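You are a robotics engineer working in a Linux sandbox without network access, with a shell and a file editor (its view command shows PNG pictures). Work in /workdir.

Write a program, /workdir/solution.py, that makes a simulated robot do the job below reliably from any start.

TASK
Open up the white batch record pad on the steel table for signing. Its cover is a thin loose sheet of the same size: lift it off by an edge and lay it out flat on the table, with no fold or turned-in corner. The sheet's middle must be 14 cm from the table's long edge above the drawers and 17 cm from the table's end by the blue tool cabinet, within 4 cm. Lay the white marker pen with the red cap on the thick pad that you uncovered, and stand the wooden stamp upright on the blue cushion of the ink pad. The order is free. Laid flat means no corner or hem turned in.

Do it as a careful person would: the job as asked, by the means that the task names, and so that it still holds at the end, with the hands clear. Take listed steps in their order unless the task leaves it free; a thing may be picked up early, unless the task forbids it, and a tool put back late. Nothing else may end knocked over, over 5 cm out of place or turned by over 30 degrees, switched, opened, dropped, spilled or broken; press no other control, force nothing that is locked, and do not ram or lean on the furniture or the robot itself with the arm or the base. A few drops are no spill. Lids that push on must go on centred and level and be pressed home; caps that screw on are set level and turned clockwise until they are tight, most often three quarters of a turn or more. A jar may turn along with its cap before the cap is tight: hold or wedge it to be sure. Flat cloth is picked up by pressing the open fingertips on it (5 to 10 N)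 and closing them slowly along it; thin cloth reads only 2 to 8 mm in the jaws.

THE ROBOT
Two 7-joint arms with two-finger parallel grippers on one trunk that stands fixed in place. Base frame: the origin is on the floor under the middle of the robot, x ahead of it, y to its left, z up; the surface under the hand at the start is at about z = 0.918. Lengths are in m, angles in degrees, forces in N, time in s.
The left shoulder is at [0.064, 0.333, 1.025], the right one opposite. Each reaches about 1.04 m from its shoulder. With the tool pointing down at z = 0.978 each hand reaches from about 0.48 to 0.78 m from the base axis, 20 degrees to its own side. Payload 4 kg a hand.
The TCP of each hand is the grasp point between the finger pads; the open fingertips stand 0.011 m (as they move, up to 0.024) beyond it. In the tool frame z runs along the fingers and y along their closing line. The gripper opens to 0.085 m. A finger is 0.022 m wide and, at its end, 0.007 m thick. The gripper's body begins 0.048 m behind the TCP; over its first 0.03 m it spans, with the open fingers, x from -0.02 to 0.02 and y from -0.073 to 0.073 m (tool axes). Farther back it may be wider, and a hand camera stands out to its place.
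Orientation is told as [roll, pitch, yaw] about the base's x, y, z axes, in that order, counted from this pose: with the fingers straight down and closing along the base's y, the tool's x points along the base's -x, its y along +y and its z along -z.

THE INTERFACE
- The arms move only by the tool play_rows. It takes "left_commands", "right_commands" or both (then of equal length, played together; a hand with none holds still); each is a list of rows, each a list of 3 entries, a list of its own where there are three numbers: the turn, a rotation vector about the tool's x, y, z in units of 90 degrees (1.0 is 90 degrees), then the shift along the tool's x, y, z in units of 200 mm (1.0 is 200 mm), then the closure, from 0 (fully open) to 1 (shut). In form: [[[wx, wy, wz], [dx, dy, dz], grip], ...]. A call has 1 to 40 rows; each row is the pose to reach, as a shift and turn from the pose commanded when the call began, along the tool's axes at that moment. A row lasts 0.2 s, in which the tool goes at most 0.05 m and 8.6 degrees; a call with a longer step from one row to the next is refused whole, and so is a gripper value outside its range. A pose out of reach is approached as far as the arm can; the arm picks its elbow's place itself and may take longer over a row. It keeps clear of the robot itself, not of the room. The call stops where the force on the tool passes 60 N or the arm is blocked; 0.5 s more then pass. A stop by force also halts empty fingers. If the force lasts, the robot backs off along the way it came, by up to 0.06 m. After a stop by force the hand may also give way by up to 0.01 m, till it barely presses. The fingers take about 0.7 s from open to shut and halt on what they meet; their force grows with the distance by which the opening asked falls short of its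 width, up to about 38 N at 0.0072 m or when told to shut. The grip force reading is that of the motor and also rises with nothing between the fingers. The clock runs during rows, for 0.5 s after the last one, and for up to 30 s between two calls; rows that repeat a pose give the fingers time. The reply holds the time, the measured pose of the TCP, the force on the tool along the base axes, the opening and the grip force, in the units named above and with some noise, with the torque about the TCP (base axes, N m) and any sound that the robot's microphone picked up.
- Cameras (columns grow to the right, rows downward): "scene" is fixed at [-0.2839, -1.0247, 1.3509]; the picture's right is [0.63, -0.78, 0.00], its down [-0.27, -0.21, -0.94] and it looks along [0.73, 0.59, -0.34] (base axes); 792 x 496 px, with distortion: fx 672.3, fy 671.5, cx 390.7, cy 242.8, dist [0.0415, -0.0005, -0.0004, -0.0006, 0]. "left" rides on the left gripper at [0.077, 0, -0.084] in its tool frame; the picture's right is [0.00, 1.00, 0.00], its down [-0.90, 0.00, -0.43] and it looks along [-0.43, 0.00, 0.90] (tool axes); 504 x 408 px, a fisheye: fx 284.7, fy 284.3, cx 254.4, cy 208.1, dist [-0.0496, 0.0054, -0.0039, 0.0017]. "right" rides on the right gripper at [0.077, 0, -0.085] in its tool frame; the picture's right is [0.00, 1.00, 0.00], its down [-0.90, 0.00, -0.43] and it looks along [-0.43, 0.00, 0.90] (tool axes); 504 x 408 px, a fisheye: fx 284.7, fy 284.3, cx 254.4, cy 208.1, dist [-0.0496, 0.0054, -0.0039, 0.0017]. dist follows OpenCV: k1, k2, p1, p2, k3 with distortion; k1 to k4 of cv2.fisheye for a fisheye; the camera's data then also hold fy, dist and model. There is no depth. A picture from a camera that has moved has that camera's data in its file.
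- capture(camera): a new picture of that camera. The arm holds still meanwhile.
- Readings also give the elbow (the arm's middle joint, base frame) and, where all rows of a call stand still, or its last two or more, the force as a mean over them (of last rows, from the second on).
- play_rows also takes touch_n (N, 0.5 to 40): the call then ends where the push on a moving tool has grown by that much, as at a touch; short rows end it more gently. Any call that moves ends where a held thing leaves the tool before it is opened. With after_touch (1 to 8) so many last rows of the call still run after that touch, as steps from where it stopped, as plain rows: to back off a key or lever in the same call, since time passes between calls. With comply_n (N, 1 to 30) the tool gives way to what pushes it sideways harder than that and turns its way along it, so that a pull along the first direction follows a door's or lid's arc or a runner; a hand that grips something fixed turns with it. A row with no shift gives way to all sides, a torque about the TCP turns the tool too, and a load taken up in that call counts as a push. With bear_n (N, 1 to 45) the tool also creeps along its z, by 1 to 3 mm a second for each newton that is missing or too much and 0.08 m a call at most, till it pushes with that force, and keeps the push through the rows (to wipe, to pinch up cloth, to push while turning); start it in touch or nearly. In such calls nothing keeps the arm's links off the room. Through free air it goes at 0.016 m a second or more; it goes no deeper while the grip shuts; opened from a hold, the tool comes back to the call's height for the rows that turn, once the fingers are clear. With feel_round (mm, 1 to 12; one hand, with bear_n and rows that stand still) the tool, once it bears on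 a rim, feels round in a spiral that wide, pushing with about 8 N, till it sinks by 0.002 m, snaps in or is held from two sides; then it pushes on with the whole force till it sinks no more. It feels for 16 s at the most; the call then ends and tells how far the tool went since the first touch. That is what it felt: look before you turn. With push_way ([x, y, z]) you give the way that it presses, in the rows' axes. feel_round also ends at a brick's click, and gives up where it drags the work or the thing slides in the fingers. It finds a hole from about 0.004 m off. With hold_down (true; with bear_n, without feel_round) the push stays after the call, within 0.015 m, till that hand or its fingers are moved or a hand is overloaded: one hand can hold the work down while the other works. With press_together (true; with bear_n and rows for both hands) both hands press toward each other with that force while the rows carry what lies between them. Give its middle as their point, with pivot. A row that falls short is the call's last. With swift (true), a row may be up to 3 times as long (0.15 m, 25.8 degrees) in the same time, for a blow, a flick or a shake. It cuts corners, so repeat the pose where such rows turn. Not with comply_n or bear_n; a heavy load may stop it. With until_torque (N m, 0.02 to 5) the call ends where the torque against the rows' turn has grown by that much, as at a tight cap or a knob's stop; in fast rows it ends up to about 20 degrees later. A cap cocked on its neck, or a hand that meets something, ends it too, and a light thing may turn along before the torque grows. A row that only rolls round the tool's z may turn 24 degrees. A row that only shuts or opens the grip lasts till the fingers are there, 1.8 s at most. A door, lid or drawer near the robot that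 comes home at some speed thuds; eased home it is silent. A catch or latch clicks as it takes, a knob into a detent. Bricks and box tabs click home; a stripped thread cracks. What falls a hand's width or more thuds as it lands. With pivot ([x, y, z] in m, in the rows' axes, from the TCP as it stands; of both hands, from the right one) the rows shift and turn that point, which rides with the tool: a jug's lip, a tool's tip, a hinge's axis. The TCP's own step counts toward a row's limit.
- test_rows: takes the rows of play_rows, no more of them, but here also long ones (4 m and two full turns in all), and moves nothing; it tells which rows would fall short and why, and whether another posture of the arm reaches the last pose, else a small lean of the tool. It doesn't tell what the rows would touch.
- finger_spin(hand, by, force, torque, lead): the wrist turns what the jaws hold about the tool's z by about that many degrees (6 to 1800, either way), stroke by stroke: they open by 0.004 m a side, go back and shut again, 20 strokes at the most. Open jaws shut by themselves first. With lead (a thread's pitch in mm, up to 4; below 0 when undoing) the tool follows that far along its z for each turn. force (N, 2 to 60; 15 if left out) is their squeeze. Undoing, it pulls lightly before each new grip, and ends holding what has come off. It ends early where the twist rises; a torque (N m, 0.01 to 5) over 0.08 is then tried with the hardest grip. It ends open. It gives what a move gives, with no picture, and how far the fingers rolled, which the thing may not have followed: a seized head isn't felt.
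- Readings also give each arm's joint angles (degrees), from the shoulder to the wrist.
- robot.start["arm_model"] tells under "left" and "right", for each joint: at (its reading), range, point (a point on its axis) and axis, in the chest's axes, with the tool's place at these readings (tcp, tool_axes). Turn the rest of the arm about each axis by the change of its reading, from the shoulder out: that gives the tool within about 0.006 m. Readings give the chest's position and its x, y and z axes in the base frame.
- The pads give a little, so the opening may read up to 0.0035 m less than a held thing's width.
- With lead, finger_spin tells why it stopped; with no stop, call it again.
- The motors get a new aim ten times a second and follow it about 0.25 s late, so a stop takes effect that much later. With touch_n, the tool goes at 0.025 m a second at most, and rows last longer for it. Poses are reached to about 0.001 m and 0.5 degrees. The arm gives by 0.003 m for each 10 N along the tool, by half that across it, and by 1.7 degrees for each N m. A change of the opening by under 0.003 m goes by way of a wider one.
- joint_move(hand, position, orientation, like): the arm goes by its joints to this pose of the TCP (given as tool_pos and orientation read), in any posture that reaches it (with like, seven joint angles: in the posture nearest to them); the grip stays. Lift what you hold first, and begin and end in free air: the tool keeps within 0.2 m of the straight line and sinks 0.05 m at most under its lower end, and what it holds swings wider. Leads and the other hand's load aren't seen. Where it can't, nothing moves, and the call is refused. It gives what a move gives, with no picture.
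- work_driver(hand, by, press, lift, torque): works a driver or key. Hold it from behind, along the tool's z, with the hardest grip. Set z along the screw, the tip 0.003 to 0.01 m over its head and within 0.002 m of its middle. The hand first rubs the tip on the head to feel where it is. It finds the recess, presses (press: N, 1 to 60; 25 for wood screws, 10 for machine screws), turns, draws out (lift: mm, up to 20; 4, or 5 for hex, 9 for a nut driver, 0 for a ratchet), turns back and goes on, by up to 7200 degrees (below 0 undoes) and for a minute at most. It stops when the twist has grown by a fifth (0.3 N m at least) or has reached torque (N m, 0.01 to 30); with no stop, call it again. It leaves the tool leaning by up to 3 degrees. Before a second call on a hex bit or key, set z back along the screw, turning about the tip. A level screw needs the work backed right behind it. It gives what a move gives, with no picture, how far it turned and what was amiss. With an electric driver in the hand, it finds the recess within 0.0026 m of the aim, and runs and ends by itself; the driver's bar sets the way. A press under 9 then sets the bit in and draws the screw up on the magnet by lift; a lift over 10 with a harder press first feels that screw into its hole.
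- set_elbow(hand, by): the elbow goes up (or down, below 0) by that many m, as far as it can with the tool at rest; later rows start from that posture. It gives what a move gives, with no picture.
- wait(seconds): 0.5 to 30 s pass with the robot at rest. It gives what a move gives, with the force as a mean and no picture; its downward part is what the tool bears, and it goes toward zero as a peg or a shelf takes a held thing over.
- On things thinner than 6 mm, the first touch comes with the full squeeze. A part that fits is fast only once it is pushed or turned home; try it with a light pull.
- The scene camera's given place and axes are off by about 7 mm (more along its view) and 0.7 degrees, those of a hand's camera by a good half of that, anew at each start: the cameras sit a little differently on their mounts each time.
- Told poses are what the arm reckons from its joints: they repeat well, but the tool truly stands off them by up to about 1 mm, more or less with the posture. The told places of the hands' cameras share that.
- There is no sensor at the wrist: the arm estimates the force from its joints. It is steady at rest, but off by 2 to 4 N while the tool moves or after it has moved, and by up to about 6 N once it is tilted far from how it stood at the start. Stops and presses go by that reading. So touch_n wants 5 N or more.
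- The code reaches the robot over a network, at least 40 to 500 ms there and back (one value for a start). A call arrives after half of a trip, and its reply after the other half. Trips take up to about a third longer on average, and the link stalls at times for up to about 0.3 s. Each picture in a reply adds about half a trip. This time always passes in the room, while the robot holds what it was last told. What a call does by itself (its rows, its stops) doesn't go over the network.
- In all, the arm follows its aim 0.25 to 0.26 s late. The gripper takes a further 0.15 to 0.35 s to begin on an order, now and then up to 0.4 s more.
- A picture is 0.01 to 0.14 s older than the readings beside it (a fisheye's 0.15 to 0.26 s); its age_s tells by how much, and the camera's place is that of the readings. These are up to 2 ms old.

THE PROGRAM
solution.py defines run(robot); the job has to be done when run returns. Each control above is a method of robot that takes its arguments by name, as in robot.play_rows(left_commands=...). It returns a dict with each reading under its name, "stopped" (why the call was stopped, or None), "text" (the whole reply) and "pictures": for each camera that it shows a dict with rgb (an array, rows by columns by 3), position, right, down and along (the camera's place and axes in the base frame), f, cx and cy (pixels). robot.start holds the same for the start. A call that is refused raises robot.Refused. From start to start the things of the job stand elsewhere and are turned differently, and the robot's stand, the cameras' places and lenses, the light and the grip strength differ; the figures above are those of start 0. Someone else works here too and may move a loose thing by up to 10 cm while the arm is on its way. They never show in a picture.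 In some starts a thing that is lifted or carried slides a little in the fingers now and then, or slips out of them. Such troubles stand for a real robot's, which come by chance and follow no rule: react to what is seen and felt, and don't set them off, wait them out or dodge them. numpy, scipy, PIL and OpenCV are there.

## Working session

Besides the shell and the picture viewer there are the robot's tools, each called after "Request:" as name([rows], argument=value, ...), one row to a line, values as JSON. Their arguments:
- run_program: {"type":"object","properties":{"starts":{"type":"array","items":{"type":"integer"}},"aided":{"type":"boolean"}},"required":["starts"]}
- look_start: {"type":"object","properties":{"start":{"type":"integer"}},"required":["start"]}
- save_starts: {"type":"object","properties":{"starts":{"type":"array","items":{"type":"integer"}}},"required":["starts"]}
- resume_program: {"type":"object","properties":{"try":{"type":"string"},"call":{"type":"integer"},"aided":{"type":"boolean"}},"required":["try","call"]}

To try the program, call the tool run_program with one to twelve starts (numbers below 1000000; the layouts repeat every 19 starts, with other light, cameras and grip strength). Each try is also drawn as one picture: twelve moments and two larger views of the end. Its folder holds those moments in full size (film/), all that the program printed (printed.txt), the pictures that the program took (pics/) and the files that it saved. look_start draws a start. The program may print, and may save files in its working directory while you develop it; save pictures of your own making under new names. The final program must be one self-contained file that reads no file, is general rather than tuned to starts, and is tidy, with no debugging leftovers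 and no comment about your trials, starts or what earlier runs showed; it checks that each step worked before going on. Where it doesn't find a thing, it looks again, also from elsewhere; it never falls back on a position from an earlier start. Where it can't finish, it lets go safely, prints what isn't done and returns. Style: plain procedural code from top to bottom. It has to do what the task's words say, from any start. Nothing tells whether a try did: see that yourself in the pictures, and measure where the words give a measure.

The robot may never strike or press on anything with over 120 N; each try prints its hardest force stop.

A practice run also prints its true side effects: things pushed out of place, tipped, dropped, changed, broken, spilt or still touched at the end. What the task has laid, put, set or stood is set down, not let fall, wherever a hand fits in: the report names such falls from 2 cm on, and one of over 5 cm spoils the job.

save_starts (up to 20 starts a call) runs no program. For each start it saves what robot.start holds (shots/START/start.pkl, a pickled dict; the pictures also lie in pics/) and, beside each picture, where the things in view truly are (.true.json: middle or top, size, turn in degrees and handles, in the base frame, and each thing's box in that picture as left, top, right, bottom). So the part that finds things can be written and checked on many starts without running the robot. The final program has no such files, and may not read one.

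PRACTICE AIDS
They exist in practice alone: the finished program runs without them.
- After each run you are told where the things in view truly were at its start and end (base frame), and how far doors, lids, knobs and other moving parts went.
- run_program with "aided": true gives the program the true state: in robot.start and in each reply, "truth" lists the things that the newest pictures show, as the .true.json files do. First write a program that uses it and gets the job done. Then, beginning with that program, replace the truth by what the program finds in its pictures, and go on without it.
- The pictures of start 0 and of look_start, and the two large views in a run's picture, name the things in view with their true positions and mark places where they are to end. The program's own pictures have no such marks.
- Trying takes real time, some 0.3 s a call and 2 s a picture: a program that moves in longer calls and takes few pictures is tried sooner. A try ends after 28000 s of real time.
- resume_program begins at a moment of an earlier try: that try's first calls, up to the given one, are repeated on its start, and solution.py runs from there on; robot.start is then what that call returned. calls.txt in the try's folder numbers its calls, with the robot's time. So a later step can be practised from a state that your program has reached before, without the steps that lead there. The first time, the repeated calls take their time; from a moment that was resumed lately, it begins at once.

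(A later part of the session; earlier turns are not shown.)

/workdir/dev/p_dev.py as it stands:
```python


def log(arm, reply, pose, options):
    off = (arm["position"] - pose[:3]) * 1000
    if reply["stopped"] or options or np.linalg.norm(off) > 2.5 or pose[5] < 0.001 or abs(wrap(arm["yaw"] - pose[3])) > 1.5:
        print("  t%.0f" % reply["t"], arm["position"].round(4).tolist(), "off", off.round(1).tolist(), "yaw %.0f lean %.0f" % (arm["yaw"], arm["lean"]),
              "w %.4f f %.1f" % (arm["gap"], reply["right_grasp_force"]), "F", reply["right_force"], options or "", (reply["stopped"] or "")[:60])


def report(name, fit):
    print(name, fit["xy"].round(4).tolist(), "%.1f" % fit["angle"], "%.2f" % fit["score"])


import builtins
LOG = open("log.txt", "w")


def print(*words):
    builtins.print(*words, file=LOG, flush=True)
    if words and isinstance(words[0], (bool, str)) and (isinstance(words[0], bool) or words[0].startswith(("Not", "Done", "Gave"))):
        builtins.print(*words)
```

Request:
run_program(starts=[3,4,7,10])

```text
start 3: the program ran to its end; ended at 201 s after 100 calls; force stops 0; side effects: none; picture: runs/018_start3/film.png
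truly, at the start (base frame, m): batch record sheet middle [0.42, -0.58, 0.925], its own corners [[0.368, -0.506, 0.925], [0.368, -0.654, 0.925], [0.473, -0.654, 0.925], [0.473, -0.506, 0.925]], 100% lying open; steel table top [0.52, -0.07, 0.918], turned 0.0 degrees; marker pen middle [0.491, -0.463, 0.927], turned -174.0 degrees; batch record pad middle [0.42, -0.58, 0.921], turned 90.0 degrees; rubber stamp middle [0.47, -0.381, 0.957], turned 43.0 degrees; ink pad top [0.339, -0.225, 0.932], turned -67.0 degrees; gold cap middle [0.61, -0.09, 1.007], turned -103.0 degrees; gold cap middle [0.621, 0.03, 1.007], turned -75.0 degrees; sample bottle middle [0.61, -0.09, 0.964], turned -103.0 degrees; reject bottle middle [0.621, 0.03, 0.964], turned -75.0 degrees; gold cap middle [0.63, 0.159, 1.007], turned -99.0 degrees; gold cap middle [0.709, -0.021, 1.007], turned -75.0 degrees; ink pad middle [0.372, -0.211, 0.926], turned -67.0 degrees; white bottle middle [0.63, 0.159, 0.964], turned -99.0 degrees; sample bottle middle [0.709, -0.021, 0.964], turned -75.0 degrees; gold cap middle [0.721, 0.109, 1.007], turned -108.0 degrees
truly, at the end (base frame, m): batch record sheet middle [0.421, -0.799, 0.919], its own corners [[0.372, -0.723, 0.923], [0.367, -0.871, 0.926], [0.471, -0.875, 0.919], [0.476, -0.727, 0.918]], 100% lying open; steel table top [0.52, -0.07, 0.918], turned 0.0 degrees; marker pen middle [0.419, -0.577, 0.934], turned -91.0 degrees; batch record pad middle [0.42, -0.58, 0.921], turned 90.0 degrees; rubber stamp middle [0.339, -0.226, 0.971], turned 113.0 degrees; ink pad top [0.339, -0.225, 0.932], turned -67.0 degrees; jog button middle [0.607, -0.595, 0.982], slid to -0.0 (shut 0.0, open 0.004); stop button middle [0.607, -0.53, 0.982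], slid to -0.0 (shut 0.0, open 0.004); counter reset button middle [0.607, -0.66, 0.982], slid to -0.0 (shut 0.0, open 0.004); start button middle [0.607, -0.465, 0.982], slid to -0.0 (shut 0.0, open 0.004); carton belt switch middle [0.609, -0.72, 0.986], turned to 0.0 degrees (shut 0.0, open 90.0); direction switch middle [0.695, -0.565, 0.986], turned to 0.0 degrees (shut 0.0, open 90.0); gold cap middle [0.612, 0.271, 1.007], turned -114.0 degrees; gold cap middle [0.596, 0.421, 1.011], turned -89.0 degrees; speed dial middle [0.695, -0.475, 0.986], turned to 45.0 degrees (shut 0.0, open 90.0); emergency stop middle [0.619, -0.84, 1.005], slid to 0.0 (shut 0.0, open 0.008)
truly, parts that move: start button slides from 0 (shut) to 4 (open) mm: -0 at the start, -0 to -0 on the way, -0 at the end; stop button slides from 0 (shut) to 4 (open) mm: -0 at the start, -0 to -0 on the way, -0 at the end; speed dial turns from 0 (shut) to 90 (open) degrees: 45 at the start, 45 to 45 on the way, 45 at the end; jog button slides from 0 (shut) to 4 (open) mm: -0 at the start, -0 to -0 on the way, -0 at the end; direction switch turns from 0 (shut) to 90 (open) degrees: 0 at the start, 0 to 0 on the way, 0 at the end; counter reset button slides from 0 (shut) to 4 (open) mm: -0 at the start, -0 to -0 on the way, -0 at the end; carton belt switch turns from 0 (shut) to 90 (open) degrees: 0 at the start, 0 to 0 on the way, 0 at the end; emergency stop slides from 0 (shut) to 8 (open) mm: 0 at the start, 0 to 0 on the way, 0 at the end
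True
True
True

start 4: the program ran to its end; ended at 176 s after 102 calls; force stops 1, the hardest at 60 N; side effects: none; picture: runs/018_start4/film.png
truly, at the start (base frame, m): batch record sheet middle [0.42, -0.58, 0.925], its own corners [[0.368, -0.506, 0.925], [0.368, -0.654, 0.925], [0.473, -0.654, 0.925], [0.473, -0.506, 0.925]], 100% lying open; steel table top [0.52, -0.07, 0.918], turned 0.0 degrees; marker pen middle [0.319, -0.434, 0.927], turned -79.0 degrees; batch record pad middle [0.42, -0.58, 0.921], turned 90.0 degrees; rubber stamp middle [0.701, -0.293, 0.957], turned -163.0 degrees; ink pad top [0.45, -0.251, 0.932], turned -11.0 degrees; gold cap middle [0.61, -0.09, 1.007], turned -103.0 degrees; ink pad middle [0.457, -0.215, 0.926], turned -11.0 degrees; gold cap middle [0.621, 0.03, 1.007], turned -75.0 degrees; sample bottle middle [0.61, -0.09, 0.964], turned -103.0 degrees; reject bottle middle [0.621, 0.03, 0.964], turned -75.0 degrees; start button middle [0.607, -0.465, 0.982], slid to -0.0 (shut 0.0, open 0.004); stop button middle [0.607, -0.53, 0.982], slid to -0.0 (shut 0.0, open 0.004); gold cap middle [0.63, 0.159, 1.007], turned -99.0 degrees; gold cap middle [0.709, -0.021, 1.007], turned -75.0 degrees; jog button middle [0.607, -0.595, 0.982], slid to -0.0 (shut 0.0, open 0.004)
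truly, at the end (base frame, m): batch record sheet middle [0.421, -0.8, 0.918], its own corners [[0.37, -0.725, 0.918], [0.366, -0.873, 0.918], [0.471, -0.876, 0.918], [0.475, -0.728, 0.918]], 100% lying open; steel table top [0.52, -0.07, 0.918], turned 0.0 degrees; marker pen middle [0.412, -0.583, 0.934], turned -90.0 degrees; batch record pad middle [0.414, -0.579, 0.921], turned 90.0 degrees; rubber stamp middle [0.451, -0.251, 0.971], turned 169.0 degrees; ink pad top [0.45, -0.251, 0.932], turned -11.0 degrees; jog button middle [0.607, -0.595, 0.982], slid to -0.0 (shut 0.0, open 0.004); stop button middle [0.607, -0.53, 0.982], slid to -0.0 (shut 0.0, open 0.004); counter reset button middle [0.607, -0.66, 0.982], slid to -0.0 (shut 0.0, open 0.004); start button middle [0.607, -0.465, 0.982], slid to -0.0 (shut 0.0, open 0.004); carton belt switch middle [0.609, -0.72, 0.986], turned to 0.0 degrees (shut 0.0, open 90.0); gold cap middle [0.612, 0.271, 1.007], turned -114.0 degrees; direction switch middle [0.695, -0.565, 0.986], turned to 0.0 degrees (shut 0.0, open 90.0); gold cap middle [0.596, 0.421, 1.011], turned -89.0 degrees; speed dial middle [0.695, -0.475, 0.986], turned to 45.0 degrees (shut 0.0, open 90.0); emergency stop middle [0.619, -0.84, 1.005], slid to 0.0 (shut 0.0, open 0.008)
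truly, parts that move: start button slides from 0 (shut) to 4 (open) mm: -0 at the start, -0 to -0 on the way, -0 at the end; stop button slides from 0 (shut) to 4 (open) mm: -0 at the start, -0 to -0 on the way, -0 at the end; jog button slides from 0 (shut) to 4 (open) mm: -0 at the start, -0 to -0 on the way, -0 at the end; speed dial turns from 0 (shut) to 90 (open) degrees: 45 at the start, 45 to 45 on the way, 45 at the end; direction switch turns from 0 (shut) to 90 (open) degrees: 0 at the start, 0 to 0 on the way, 0 at the end; counter reset button slides from 0 (shut) to 4 (open) mm: -0 at the start, -0 to -0 on the way, -0 at the end; carton belt switch turns from 0 (shut) to 90 (open) degrees: 0 at the start, 0 to 0 on the way, 0 at the end; emergency stop slides from 0 (shut) to 8 (open) mm: 0 at the start, 0 to 0 on the way, 0 at the end
True
True
True

start 7: the program ran to its end; ended at 170 s after 100 calls; force stops 0; side effects: none; picture: runs/018_start7/film.png
truly, at the start (base frame, m): batch record sheet middle [0.37, -0.58, 0.925], its own corners [[0.318, -0.506, 0.925], [0.318, -0.654, 0.925], [0.423, -0.654, 0.925], [0.423, -0.506, 0.925]], 100% lying open; steel table top [0.47, -0.07, 0.918], turned 0.0 degrees; marker pen middle [0.439, -0.314, 0.927], turned 132.0 degrees; batch record pad middle [0.37, -0.58, 0.921], turned 90.0 degrees; rubber stamp middle [0.412, -0.124, 0.957], turned -29.0 degrees; ink pad top [0.28, -0.216, 0.932], turned -16.0 degrees; gold cap middle [0.571, 0.03, 1.007], turned -75.0 degrees; gold cap middle [0.56, -0.09, 1.007], turned -103.0 degrees; reject bottle middle [0.571, 0.03, 0.964], turned -75.0 degrees; sample bottle middle [0.56, -0.09, 0.964], turned -103.0 degrees; gold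 cap middle [0.659, -0.021, 1.007], turned -75.0 degrees; gold cap middle [0.58, 0.159, 1.007], turned -99.0 degrees; sample bottle middle [0.659, -0.021, 0.964], turned -75.0 degrees; gold cap middle [0.671, 0.109, 1.007], turned -108.0 degrees; white bottle middle [0.58, 0.159, 0.964], turned -99.0 degrees; start button middle [0.557, -0.465, 0.982], slid to -0.0 (shut 0.0, open 0.004)
truly, at the end (base frame, m): batch record sheet middle [0.371, -0.798, 0.918], its own corners [[0.319, -0.724, 0.918], [0.317, -0.872, 0.918], [0.422, -0.873, 0.918], [0.424, -0.725, 0.918]], 100% lying open; steel table top [0.47, -0.07, 0.918], turned 0.0 degrees; marker pen middle [0.37, -0.584, 0.934], turned 90.0 degrees; batch record pad middle [0.369, -0.58, 0.921], turned 90.0 degrees; rubber stamp middle [0.282, -0.216, 0.971], turned -18.0 degrees; ink pad top [0.28, -0.216, 0.932], turned -16.0 degrees; jog button middle [0.557, -0.595, 0.982], slid to -0.0 (shut 0.0, open 0.004); stop button middle [0.557, -0.53, 0.982], slid to -0.0 (shut 0.0, open 0.004); counter reset button middle [0.557, -0.66, 0.982], slid to -0.0 (shut 0.0, open 0.004); start button middle [0.557, -0.465, 0.982], slid to -0.0 (shut 0.0, open 0.004); carton belt switch middle [0.559, -0.72, 0.986], turned to 0.0 degrees (shut 0.0, open 90.0); gold cap middle [0.562, 0.271, 1.007], turned -114.0 degrees; gold cap middle [0.546, 0.421, 1.011], turned -89.0 degrees; direction switch middle [0.645, -0.565, 0.986], turned to 0.0 degrees (shut 0.0, open 90.0); gold cap middle [0.58, 0.159, 1.007], turned -99.0 degrees; white bottle middle [0.562, 0.271, 0.964], turned -114.0 degrees
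truly, parts that move: start button slides from 0 (shut) to 4 (open) mm: -0 at the start, -0 to -0 on the way, -0 at the end; stop button slides from 0 (shut) to 4 (open) mm: -0 at the start, -0 to -0 on the way, -0 at the end; jog button slides from 0 (shut) to 4 (open) mm: -0 at the start, -0 to -0 on the way, -0 at the end; speed dial turns from 0 (shut) to 90 (open) degrees: 45 at the start, 45 to 45 on the way, 45 at the end; direction switch turns from 0 (shut) to 90 (open) degrees: 0 at the start, 0 to 0 on the way, 0 at the end; counter reset button slides from 0 (shut) to 4 (open) mm: -0 at the start, -0 to -0 on the way, -0 at the end; carton belt switch turns from 0 (shut) to 90 (open) degrees: 0 at the start, 0 to 0 on the way, 0 at the end; emergency stop slides from 0 (shut) to 8 (open) mm: 0 at the start, 0 to 0 on the way, 0 at the end
True
True
True

start 10: the program ran to its end; ended at 185 s after 116 calls; force stops 0; side effects: none; picture: runs/018_start10/film.png
truly, at the start (base frame, m): batch record sheet middle [0.42, -0.53, 0.925], its own corners [[0.368, -0.456, 0.925], [0.368, -0.604, 0.925], [0.473, -0.604, 0.925], [0.473, -0.456, 0.925]], 100% lying open; steel table top [0.52, -0.02, 0.918], turned 0.0 degrees; marker pen middle [0.315, -0.35, 0.927], turned 86.0 degrees; batch record pad middle [0.42, -0.53, 0.921], turned 90.0 degrees; rubber stamp middle [0.377, -0.281, 0.957], turned -153.0 degrees; ink pad top [0.481, -0.142, 0.932], turned -6.0 degrees; stop button middle [0.607, -0.48, 0.982], slid to -0.0 (shut 0.0, open 0.004); jog button middle [0.607, -0.545, 0.982], slid to -0.0 (shut 0.0, open 0.004); start button middle [0.607, -0.415, 0.982], slid to -0.0 (shut 0.0, open 0.004); ink pad middle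 [0.485, -0.106, 0.926], turned -6.0 degrees; counter reset button middle [0.607, -0.61, 0.982], slid to -0.0 (shut 0.0, open 0.004); gold cap middle [0.61, -0.04, 1.007], turned -103.0 degrees; carton belt switch middle [0.609, -0.67, 0.986], turned to 0.0 degrees (shut 0.0, open 90.0); sample bottle middle [0.61, -0.04, 0.964], turned -103.0 degrees; direction switch middle [0.695, -0.515, 0.986], turned to 0.0 degrees (shut 0.0, open 90.0); speed dial middle [0.695, -0.425, 0.986], turned to 45.0 degrees (shut 0.0, open 90.0)
truly, at the end (base frame, m): batch record sheet middle [0.418, -0.748, 0.919], its own corners [[0.366, -0.674, 0.923], [0.365, -0.821, 0.924], [0.47, -0.822, 0.918], [0.471, -0.674, 0.918]], 100% lying open; steel table top [0.52, -0.02, 0.918], turned 0.0 degrees; marker pen middle [0.419, -0.533, 0.933], turned 90.0 degrees; batch record pad middle [0.42, -0.53, 0.921], turned 90.0 degrees; rubber stamp middle [0.482, -0.142, 0.971], turned 174.0 degrees; ink pad top [0.481, -0.142, 0.932], turned -6.0 degrees; jog button middle [0.607, -0.545, 0.982], slid to -0.0 (shut 0.0, open 0.004); stop button middle [0.607, -0.48, 0.982], slid to -0.0 (shut 0.0, open 0.004); counter reset button middle [0.607, -0.61, 0.982], slid to -0.0 (shut 0.0, open 0.004); start button middle [0.607, -0.415, 0.982], slid to -0.0 (shut 0.0, open 0.004); carton belt switch middle [0.609, -0.67, 0.986], turned to 0.0 degrees (shut 0.0, open 90.0); direction switch middle [0.695, -0.515, 0.986], turned to 0.0 degrees (shut 0.0, open 90.0); gold cap middle [0.612, 0.321, 1.007], turned -114.0 degrees; speed dial middle [0.695, -0.425, 0.986], turned to 45.0 degrees (shut 0.0, open 90.0); gold cap middle [0.596, 0.471, 1.011], turned -89.0 degrees; emergency stop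 middle [0.619, -0.79, 1.005], slid to 0.0 (shut 0.0, open 0.008)
truly, parts that move: stop button slides from 0 (shut) to 4 (open) mm: -0 at the start, -0 to -0 on the way, -0 at the end; jog button slides from 0 (shut) to 4 (open) mm: -0 at the start, -0 to -0 on the way, -0 at the end; start button slides from 0 (shut) to 4 (open) mm: -0 at the start, -0 to -0 on the way, -0 at the end; counter reset button slides from 0 (shut) to 4 (open) mm: -0 at the start, -0 to -0 on the way, -0 at the end; carton belt switch turns from 0 (shut) to 90 (open) degrees: 0 at the start, 0 to 0 on the way, 0 at the end; direction switch turns from 0 (shut) to 90 (open) degrees: 0 at the start, 0 to 0 on the way, 0 at the end; speed dial turns from 0 (shut) to 90 (open) degrees: 45 at the start, 45 to 45 on the way, 45 at the end; emergency stop slides from 0 (shut) to 8 (open) mm: 0 at the start, 0 to 0 on the way, 0 at the end
True
True
True
```

```bash
cd /workdir; ls; ls dev runs; cat dev/build.sh; cat dev/p_head.py dev/p_see.py
```

```text
dev
pics
runs
shots
solution.py
start0
dev:
a.png
build.sh
cases.pkl
e1.py
e10.py
e11.py
e12.py
e2.py
e3.py
e4.py
e5.py
e6.py
e7.py
e8.py
e9.py
k1.py
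k2.py
kin.py
lib0.py
m.png
m2.png
mont.py
off.py
p_dev.py
p_head.py
p_job.py
p_move.py
p_see.py
rights.png
scenes_a.png
scenes_b.png
scenes_c.png
t1.py
t2.py
t3.py
t4.py
t5.py
t6.py
t7.py
t8.py
vis0.py

runs:
002_start9
003_start16
004_start16
005_start16
006_start16
007_start16
008_start16
009_start16
010_start16
011_start10
011_start13
011_start16
012_start22
012_start27
012_start36
013_start0
014_start17
014_start3
014_start8
015_start17
016_start17
017_start17
018_start10
018_start3
018_start4
018_start7
#!/bin/bash
# build.sh [final]
cd /workdir
if [ "$1" = final ]; then cat dev/p_head.py dev/p_see.py dev/p_move.py dev/p_job.py | grep -v '# DEV$' > solution.py
else cat dev/p_head.py dev/p_see.py dev/p_dev.py dev/p_move.py dev/p_job.py > solution.py; fi
python3 -c "import ast;ast.parse(open('/workdir/solution.py').read())" && wc -l solution.py
"""Open the batch record pad, stand the stamp on the ink cushion and lay the marker on the pad.

The right hand does the work and finds everything with its own camera. A pinch would crease
the cover, so it is eased a little over the pad's side and taken flat by that edge.
Lengths are in m, angles in degrees, places in the base frame.
"""
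import cv2
import numpy as np
from scipy.optimize import minimize
from scipy.spatial.transform import Rotation

TABLE_Z = 0.918
PAD_Z = TABLE_Z + 0.007
CUSHION_Z = TABLE_Z + 0.014
LOOK_Z, SURVEY_Z = TABLE_Z + 0.17, TABLE_Z + 0.25
GOAL_FROM_EDGE, GOAL_FROM_END = 0.14, 0.17
SHEET_SHORT, OVERHANG = 0.105, 0.015
LEANING_Y = -0.56  # from here to the right the arm has room to lean its hand at the table's near side
PEN_RADIUS = 0.009
KNOB_HEIGHT, KNOB_RADIUS = 0.062, 0.0155

# Flat patterns in mm, along and across the thing: half the window, then boxes with their strength.
PRINT = ((73, 52), [(-74, 74, 46.5, 52.5, 0.5), (-67, 6, 33.5, 41, 0.55), (-67, 22, 24, 29.5, 0.35),
                    (-67, 67, 17.5, 18.5, 0.25), (-67, -20, 11, 14.5, 0.15), (-67, 67, -40.5, -39.5, 0.25)])
PEN = ((76, 17), [(18, 68, -9, 9, 1.0), (-68, -59, -8, 8, 1.0)])
CUSHION = ((58, 39), [(-49, 49, -30, 30, 1.0)])

# What the open fingers hide of a hand picture: one half of it, in focal lengths from its centre.
FINGER_OUTLINE = [(0.0, 0.50), (0.26, 0.50), (0.30, 0.44), (0.255, 0.32), (0.265, 0.10), (0.44, 0.10),
                  (0.60, 0.24), (0.74, 0.29), (1.0, 0.52), (1.0, 1.0), (0.0, 1.0)]
OPEN = 0.085
DOWN = np.diag([-1.0, 1.0, -1.0])
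UP = np.array([0.0, 0.0, 1.0])


# ---------------------------------------------------------------- pictures

def heading(angle):
    return np.array([np.cos(np.radians(angle)), np.sin(np.radians(angle))])


def wrap(angle, period=360.0):
    return (angle + period / 2) % period - period / 2


def at_height(xy, z):
    xy = np.asarray(xy, float)
    return np.concatenate([xy, np.full(xy.shape[:-1] + (1,), z)], axis=-1)


def band(value, low, high):
    """0 up to low, 1 from high on, a ramp between."""
    return np.clip((value - low) / (high - low), 0, 1)


def apart(one, other):
    return np.linalg.norm(one["xy"] - other["xy"])


def best_first(fits):
    return sorted(fits, key=lambda fit: -fit["score"])


def make_view(picture, width):
    """A hand picture with its colour cast taken out and one layer for each colour looked for."""
    view = dict(picture)
    rgb = np.asarray(picture["rgb"], np.float32)
    rows, cols = np.indices(rgb.shape[:2])
    seen = (np.hypot(cols - view["cx"], rows - view["cy"]) < 0.95 * view["f"]).astype(np.uint8)
    for side in (-1, 1):
        for inward in np.linspace(0, 3.6 * (OPEN - width), 4):
            outline = (np.array(FINGER_OUTLINE) - [inward, 0]) * [side * view["f"], view["f"]]
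            cv2.fillPoly(seen, [(outline + [view["cx"], view["cy"]]).round().astype(np.int32)], 0)
    pixels = rgb[seen > 0]
    pixels = pixels[(pixels.max(axis=1) < 254) & (pixels.min(axis=1) > 30)]
    tint = np.median(pixels / pixels.mean(axis=1, keepdims=True), axis=0)
    even = cv2.GaussianBlur(rgb, (0, 0), 0.7) / np.float32(tint)
    hue, saturation, value = cv2.split(cv2.cvtColor(even / 255, cv2.COLOR_RGB2HSV))
    coloured = band(saturation, 0.18, 0.35) * band(value, 0.10, 0.18) * seen
    shade = np.log(even[..., 0] + 20)
    paper = cv2.morphologyEx(shade, cv2.MORPH_CLOSE, cv2.getStructuringElement(cv2.MORPH_ELLIPSE, (17, 17)))
    blueness = (even[..., 2] - even[..., 0]) / np.median(pixels)
    view["seen"] = seen
    view["grey"] = np.log(even.mean(axis=2) + 20)
    view["ink"] = band(cv2.GaussianBlur(paper - shade, (0, 0), 1.0), 0.03, 0.28) * seen
    view["blue"] = band(-abs(hue - 222), -24, -16) * band(blueness, 0.12, 0.3) * seen
    view["red"] = band(-abs(wrap(hue - 357)), -18, -12) * coloured
    view["wood"] = band(-abs(hue - 32), -14, -8) * coloured
    view["bare"] = seen * (cv2.dilate(view["red"] + view["wood"], np.ones((9, 9), np.uint8)) < 0.5)
    return view


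def project(view, points):
    """Pixels at which the fisheye shows these points."""
    rays = np.asarray(points, float) - view["position"]
    x, y, z = rays @ view["right"], rays @ view["down"], rays @ view["along"]
    radius = np.maximum(np.hypot(x, y), 1e-9)
    angle = np.minimum(np.arctan2(radius, z), 1.4)
    scale = angle * np.polyval([*view["dist"][::-1], 1.0], angle ** 2) / radius
    return np.stack([view["cx"] + view["f"] * x * scale, view["cy"] + view["fy"] * y * scale], axis=-1)


def back_project(view, pixel, z):
    """Where the ray through a pixel meets the level plane at z; None if it is too flat."""
    x, y = (pixel[0] - view["cx"]) / view["f"], (pixel[1] - view["cy"]) / view["fy"]
    radius = max(np.hypot(x, y), 1e-9)
    angle = radius
    for _ in range(6):
        angle = radius / np.polyval([*view["dist"][::-1], 1.0], angle ** 2)
    ray = np.sin(angle) * (x * view["right"] + y * view["down"]) / radius + np.cos(angle) * view["along"]
    if ray[2] > -0.4:
        return None
    return (view["position"] + ray * (z - view["position"][2]) / ray[2])[:2]


def grid(centre, angle, half, step):
    """Points of a level rectangle: columns run along angle, rows across it."""
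    along, across = (np.arange(-round(h / step), round(h / step) + 1) * step for h in half)
    return centre + along[None, :, None] * heading(angle) + across[:, None, None] * heading(angle + 90)


def sample(view, layer, xy, z):
    pixels = project(view, at_height(xy, z)).astype(np.float32)
    return cv2.remap(np.asarray(view[layer], np.float32), pixels, None, cv2.INTER_LINEAR)


def draw_pattern(pattern, step):
    half, boxes = pattern
    points = grid(np.zeros(2), 0, np.array(half) / 1000, step) * 1000
    image = np.zeros(points.shape[:2], np.float32)
    soft = 1000 * step
    for u0, u1, v0, v1, strength in boxes:
        along = band(points[..., 0], u0 - soft, u0 + soft) - band(points[..., 0], u1 - soft, u1 + soft)
        across = band(points[..., 1], v0 - soft, v0 + soft) - band(points[..., 1], v1 - soft, v1 + soft)
        image += strength * along * across
    return image


def likeness(a, b):
    a, b = a - a.mean(), b - b.mean()
    return float((a * b).sum() / np.sqrt(((a * a).sum() + 1e-3 * a.size) * (b * b).sum() + 1e-9))


def climb(score, xy, angle):
    """The best place and turn near a first guess."""
    first = np.array([xy[0], xy[1], angle])
    simplex = first + np.vstack([np.zeros(3), np.diag([0.004, 0.004, 5.0])])
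    best = minimize(lambda q: -score(q[:2], q[2]), first, method="Nelder-Mead",
                    options=dict(initial_simplex=simplex, maxfev=130))
    return dict(xy=best.x[:2], angle=wrap(best.x[2]), score=-best.fun)


def fit_pattern(view, layer, pattern, z, guess, mask="seen"):
    """The best fit of a flat pattern near a guess, judged where the mask leaves it in sight."""
    half, drawn = np.array(pattern[0]) / 1000, draw_pattern(pattern, 0.0015)

    def score(xy, angle):
        points = grid(xy, angle, half, 0.0015)
        shown = sample(view, mask, points, z) > 0.5
        if shown.mean() < 0.25:
            return 0.0
        return likeness(sample(view, layer, points, z)[shown], drawn[shown])
    return climb(score, guess["xy"], guess["angle"])


def match_pattern(view, layer, pattern, z, least):
    """All places where a flat pattern lies in full view at height z, the likest first."""
    step, reach = 0.003, 0.33
    centre = back_project(view, (view["cx"], view["cy"] - 0.2 * view["f"]), z)
    points = grid(centre, 0, (reach, reach), step / 2)
    plan = cv2.GaussianBlur(sample(view, layer, points, z), (0, 0), 1.2)[::2, ::2]
    middle = len(plan) // 2
    drawn = draw_pattern(pattern, step)
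    drawn = (drawn - drawn.mean()) / np.linalg.norm(drawn - drawn.mean())
    guesses = []
    for angle in range(0, 360, 6):
        turned = cv2.warpAffine(plan, cv2.getRotationMatrix2D((middle, middle), angle, 1), plan.shape)
        mean, square = (cv2.blur(image, drawn.shape[::-1]) for image in (turned, turned * turned))
        scores = cv2.filter2D(turned, -1, drawn) / np.sqrt((abs(square - mean * mean) + 2e-3) * drawn.size)
        _, score, _, (col, row) = cv2.minMaxLoc(scores)
        xy = centre + step * ((col - middle) * heading(angle) + (row - middle) * heading(angle + 90))
        guesses.append(dict(xy=xy, angle=angle, score=score))
    tried, found = [], []
    for guess in best_first(guesses):
        if guess["score"] < least - 0.15 or len(tried) == 5:
            break
        if any(apart(guess, other) < 0.02 and abs(wrap(guess["angle"] - other["angle"])) < 40 for other in tried):
            continue
        tried.append(guess)
        fit = fit_pattern(view, layer, pattern, z, guess)
        window = grid(fit["xy"], fit["angle"], np.array(pattern[0]) / 1000, 0.005)
        if fit["score"] > least and sample(view, "seen", window, z).mean() > 0.92:
            found.append(fit)
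    return best_first(found)


def find_prints(view, z=PAD_Z):
    """Printed faces, of the cover or of the pad. The blue stripe lies toward angle + 90."""
    prints, text = [], draw_pattern(PRINT, 0.0015)[4:-7]
    for fit in match_pattern(view, "ink", PRINT, z, 0.72):
        face = sample(view, "ink", grid(fit["xy"], fit["angle"], np.array(PRINT[0]) / 1000, 0.0015), z)
        stripe = grid(fit["xy"] + 0.0495 * heading(fit["angle"] + 90), fit["angle"], (0.065, 0.001), 0.001)
        if likeness(face[4:-7], text) > 0.5 and sample(view, "blue", stripe, z).mean() > 0.15:
            prints.append(fit)
    return prints


def find_cushions(view):
    return match_pattern(view, "blue", CUSHION, CUSHION_Z, 0.8)


def find_pens(view, rests_on=TABLE_Z):
    """Markers, known by the red cap, which lies toward angle, the pale barrel and the red tail."""
    z = rests_on + PEN_RADIUS
    pens = []
    for pen in match_pattern(view, "red", PEN, z, 0.7):
        tail, barrel = (grid(pen["xy"] + offset * heading(pen["angle"]), pen["angle"], half, 0.002)
                        for offset, half in ((-0.064, (0.004, 0.004)), (-0.02, (0.03, 0.004))))
        pale = np.median(sample(view, "grey", barrel, z)) > np.median(view["grey"][view["seen"] > 0]) - 0.3
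        if pale and sample(view, "red", tail, z).mean() > 0.25:
            pens.append(pen)
    return pens


def stamp_parts():
    """The stamp's wood as convex bodies: block, neck and knob, from the middle of its sole."""
    def rings(profile):
        return np.array([[*(radius * heading(a)), z] for z, radius in profile for a in range(0, 360, 30)])
    block = np.array([[x, y, z] for x in (-0.0305, 0.0305) for y in (-0.0135, 0.0135) for z in (0.004, 0.019)])
    ball = [(KNOB_HEIGHT + KNOB_RADIUS * heading(a)[1], KNOB_RADIUS * heading(a)[0]) for a in range(-20, 91, 22)]
    return [block, rings([(0.019, 0.008), (0.038, 0.007)]), rings([(0.038, 0.007)] + ball)]


def stamp_overlap(view, parts, xy, angle, z):
    """How well the outline of a stamp placed so agrees with the wood in the picture."""
    turn = Rotation.from_euler("z", angle, degrees=True).as_matrix()
    outlines = [project(view, part @ turn.T + at_height(xy, z)) for part in parts]
    corner = np.floor(np.vstack(outlines).min(axis=0)).astype(int) - 8
    size = np.ceil(np.vstack(outlines).max(axis=0)).astype(int) + 8 - corner
    if size.max() > 300:
        return 0.0
    shape = np.zeros(size[::-1], np.uint8)
    for outline in outlines:
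        hull = cv2.convexHull(((outline - corner) * 16).round().astype(np.int32))
        cv2.fillConvexPoly(shape, hull, 255, cv2.LINE_AA, 4)
    around = cv2.dilate(shape, np.ones((13, 13), np.uint8)) > 0
    shape = band(cv2.GaussianBlur(shape.astype(np.float32), (0, 0), 1.0), 130, 255)
    wood = cv2.warpAffine(np.asarray(view["wood"], np.float32), np.float32([[1, 0, -corner[0]], [0, 1, -corner[1]]]),
                          tuple(int(n) for n in size)) * around
    both = (wood * shape).sum()
    return float(both / ((wood * wood).sum() + (shape * shape).sum() - both + 1e-6))


def find_stamps(view, rests_on=TABLE_Z):
    """Upright stamps; the block's long side runs along angle."""
    parts = stamp_parts()
    count, _, stats, middles = cv2.connectedComponentsWithStats((view["wood"] > 0.5).astype(np.uint8))
    stamps = []
    for blob in sorted(range(1, count), key=lambda i: -stats[i, cv2.CC_STAT_AREA])[:3]:
        xy = back_project(view, middles[blob], rests_on + 0.038)
        if xy is None or stats[blob, cv2.CC_STAT_AREA] < 200:
            continue

        def overlap(place, angle):
            return stamp_overlap(view, parts, place, angle, rests_on)
        guesses = [(place, angle) for place in grid(xy, 0, (0.01, 0.01), 0.01).reshape(-1, 2)
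                   for angle in range(0, 180, 30)]
        guesses.sort(key=lambda guess: -overlap(*guess))
        fit = max((climb(overlap, *guess) for guess in guesses[:3]), key=lambda fit: fit["score"])
        if fit["score"] > 0.7:
            stamps.append(fit)
    return best_first(stamps)


def first_line(view, origin, outward, half_length, nearest):
    """The first long straight edge in the table's plane that is met on the way from origin outward."""
    step, reach = 0.002, 0.55
    turns = np.arange(-10, 10.1, 0.5)
    profiles = []
    for turn in turns:
        points = grid(origin + reach / 2 * heading(outward + turn), outward + turn, (reach / 2, half_length), step)
        grey = cv2.blur(sample(view, "grey", points, TABLE_Z), (1, 9))
        seen = cv2.erode(sample(view, "seen", points, TABLE_Z), np.ones((11, 9), np.uint8)) > 0.99
        sharp = abs(grey - cv2.GaussianBlur(grey, (9, 1), 2.0)) * seen
        profiles.append(np.percentile(cv2.blur(sharp, (3, 1)), 30, axis=0))
    profiles = np.array(profiles)
    profiles[:, :round(nearest / step)] = 0
    strong = np.flatnonzero(profiles.max(axis=0) > max(0.006, 3.5 * np.median(profiles[profiles > 0])))
    if not len(strong):
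        return None
    close = profiles[:, strong[0]:strong[0] + 6]
    row, col = np.unravel_index(close.argmax(), close.shape)
    return (strong[0] + col) * step, outward + turns[row]


def find_sheet_goal(view, pad):
    """The cover's goal, measured from the table's edge at the robot's side and from its right-hand end."""
    edge = first_line(view, pad["xy"] + [0, -0.08], 180, 0.14, 0.06)
    if edge is None:
        return None
    distance, outward = edge
    on_line = pad["xy"] + [0, -0.08] + (distance - GOAL_FROM_EDGE) * heading(outward)
    end = first_line(view, on_line + 0.03 * heading(outward), outward + 90, 0.09, 0.12)
    if end is None or abs(wrap(end[1] - outward - 90)) > 4:
        return None
    return dict(xy=on_line + (end[0] - GOAL_FROM_END) * heading(outward + 90), angle=wrap(outward + 90))


def find_obstacles(views):
    """Points on whatever stands up from the table: where three views in a row agree at one height."""
    step, window = 0.002, (7, 7)
    places = np.array([view["position"][:2] for view in views])
    low, high = places.min(axis=0) - [0.25, 0.12], places.max(axis=0) + [0.3, 0.2]
    points = grid((low + high) / 2, 0, (high - low) / 2, step)
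    heights = TABLE_Z + np.arange(-0.01, 0.125, 0.005)
    agreement = np.zeros((len(heights), *points.shape[:2]), np.float32)
    for level, z in enumerate(heights):
        patches = []
        for view in views:
            grey = sample(view, "grey", points, z)
            detail = cv2.GaussianBlur(grey, (0, 0), 0.7) - cv2.GaussianBlur(grey, (0, 0), 2.0)
            detail *= cv2.erode(sample(view, "seen", points, z), np.ones((9, 9), np.uint8)) > 0.99
            patches.append((detail, np.sqrt(abs(cv2.blur(detail * detail, window)) + 1e-4)))
        for a, b, c in zip(patches, patches[1:], patches[2:]):
            alike = [cv2.blur(p[0] * q[0], window) / (p[1] * q[1]) for p, q in ((a, b), (b, c), (a, c))]
            agreement[level] = np.maximum(agreement[level], np.min(alike, axis=0))
    tops = heights[agreement.argmax(axis=0)]
    tall = (agreement.max(axis=0) > 0.75) & (tops > TABLE_Z + 0.033)
    return np.dstack([points, tops])[::2, ::2][tall[::2, ::2]]
```

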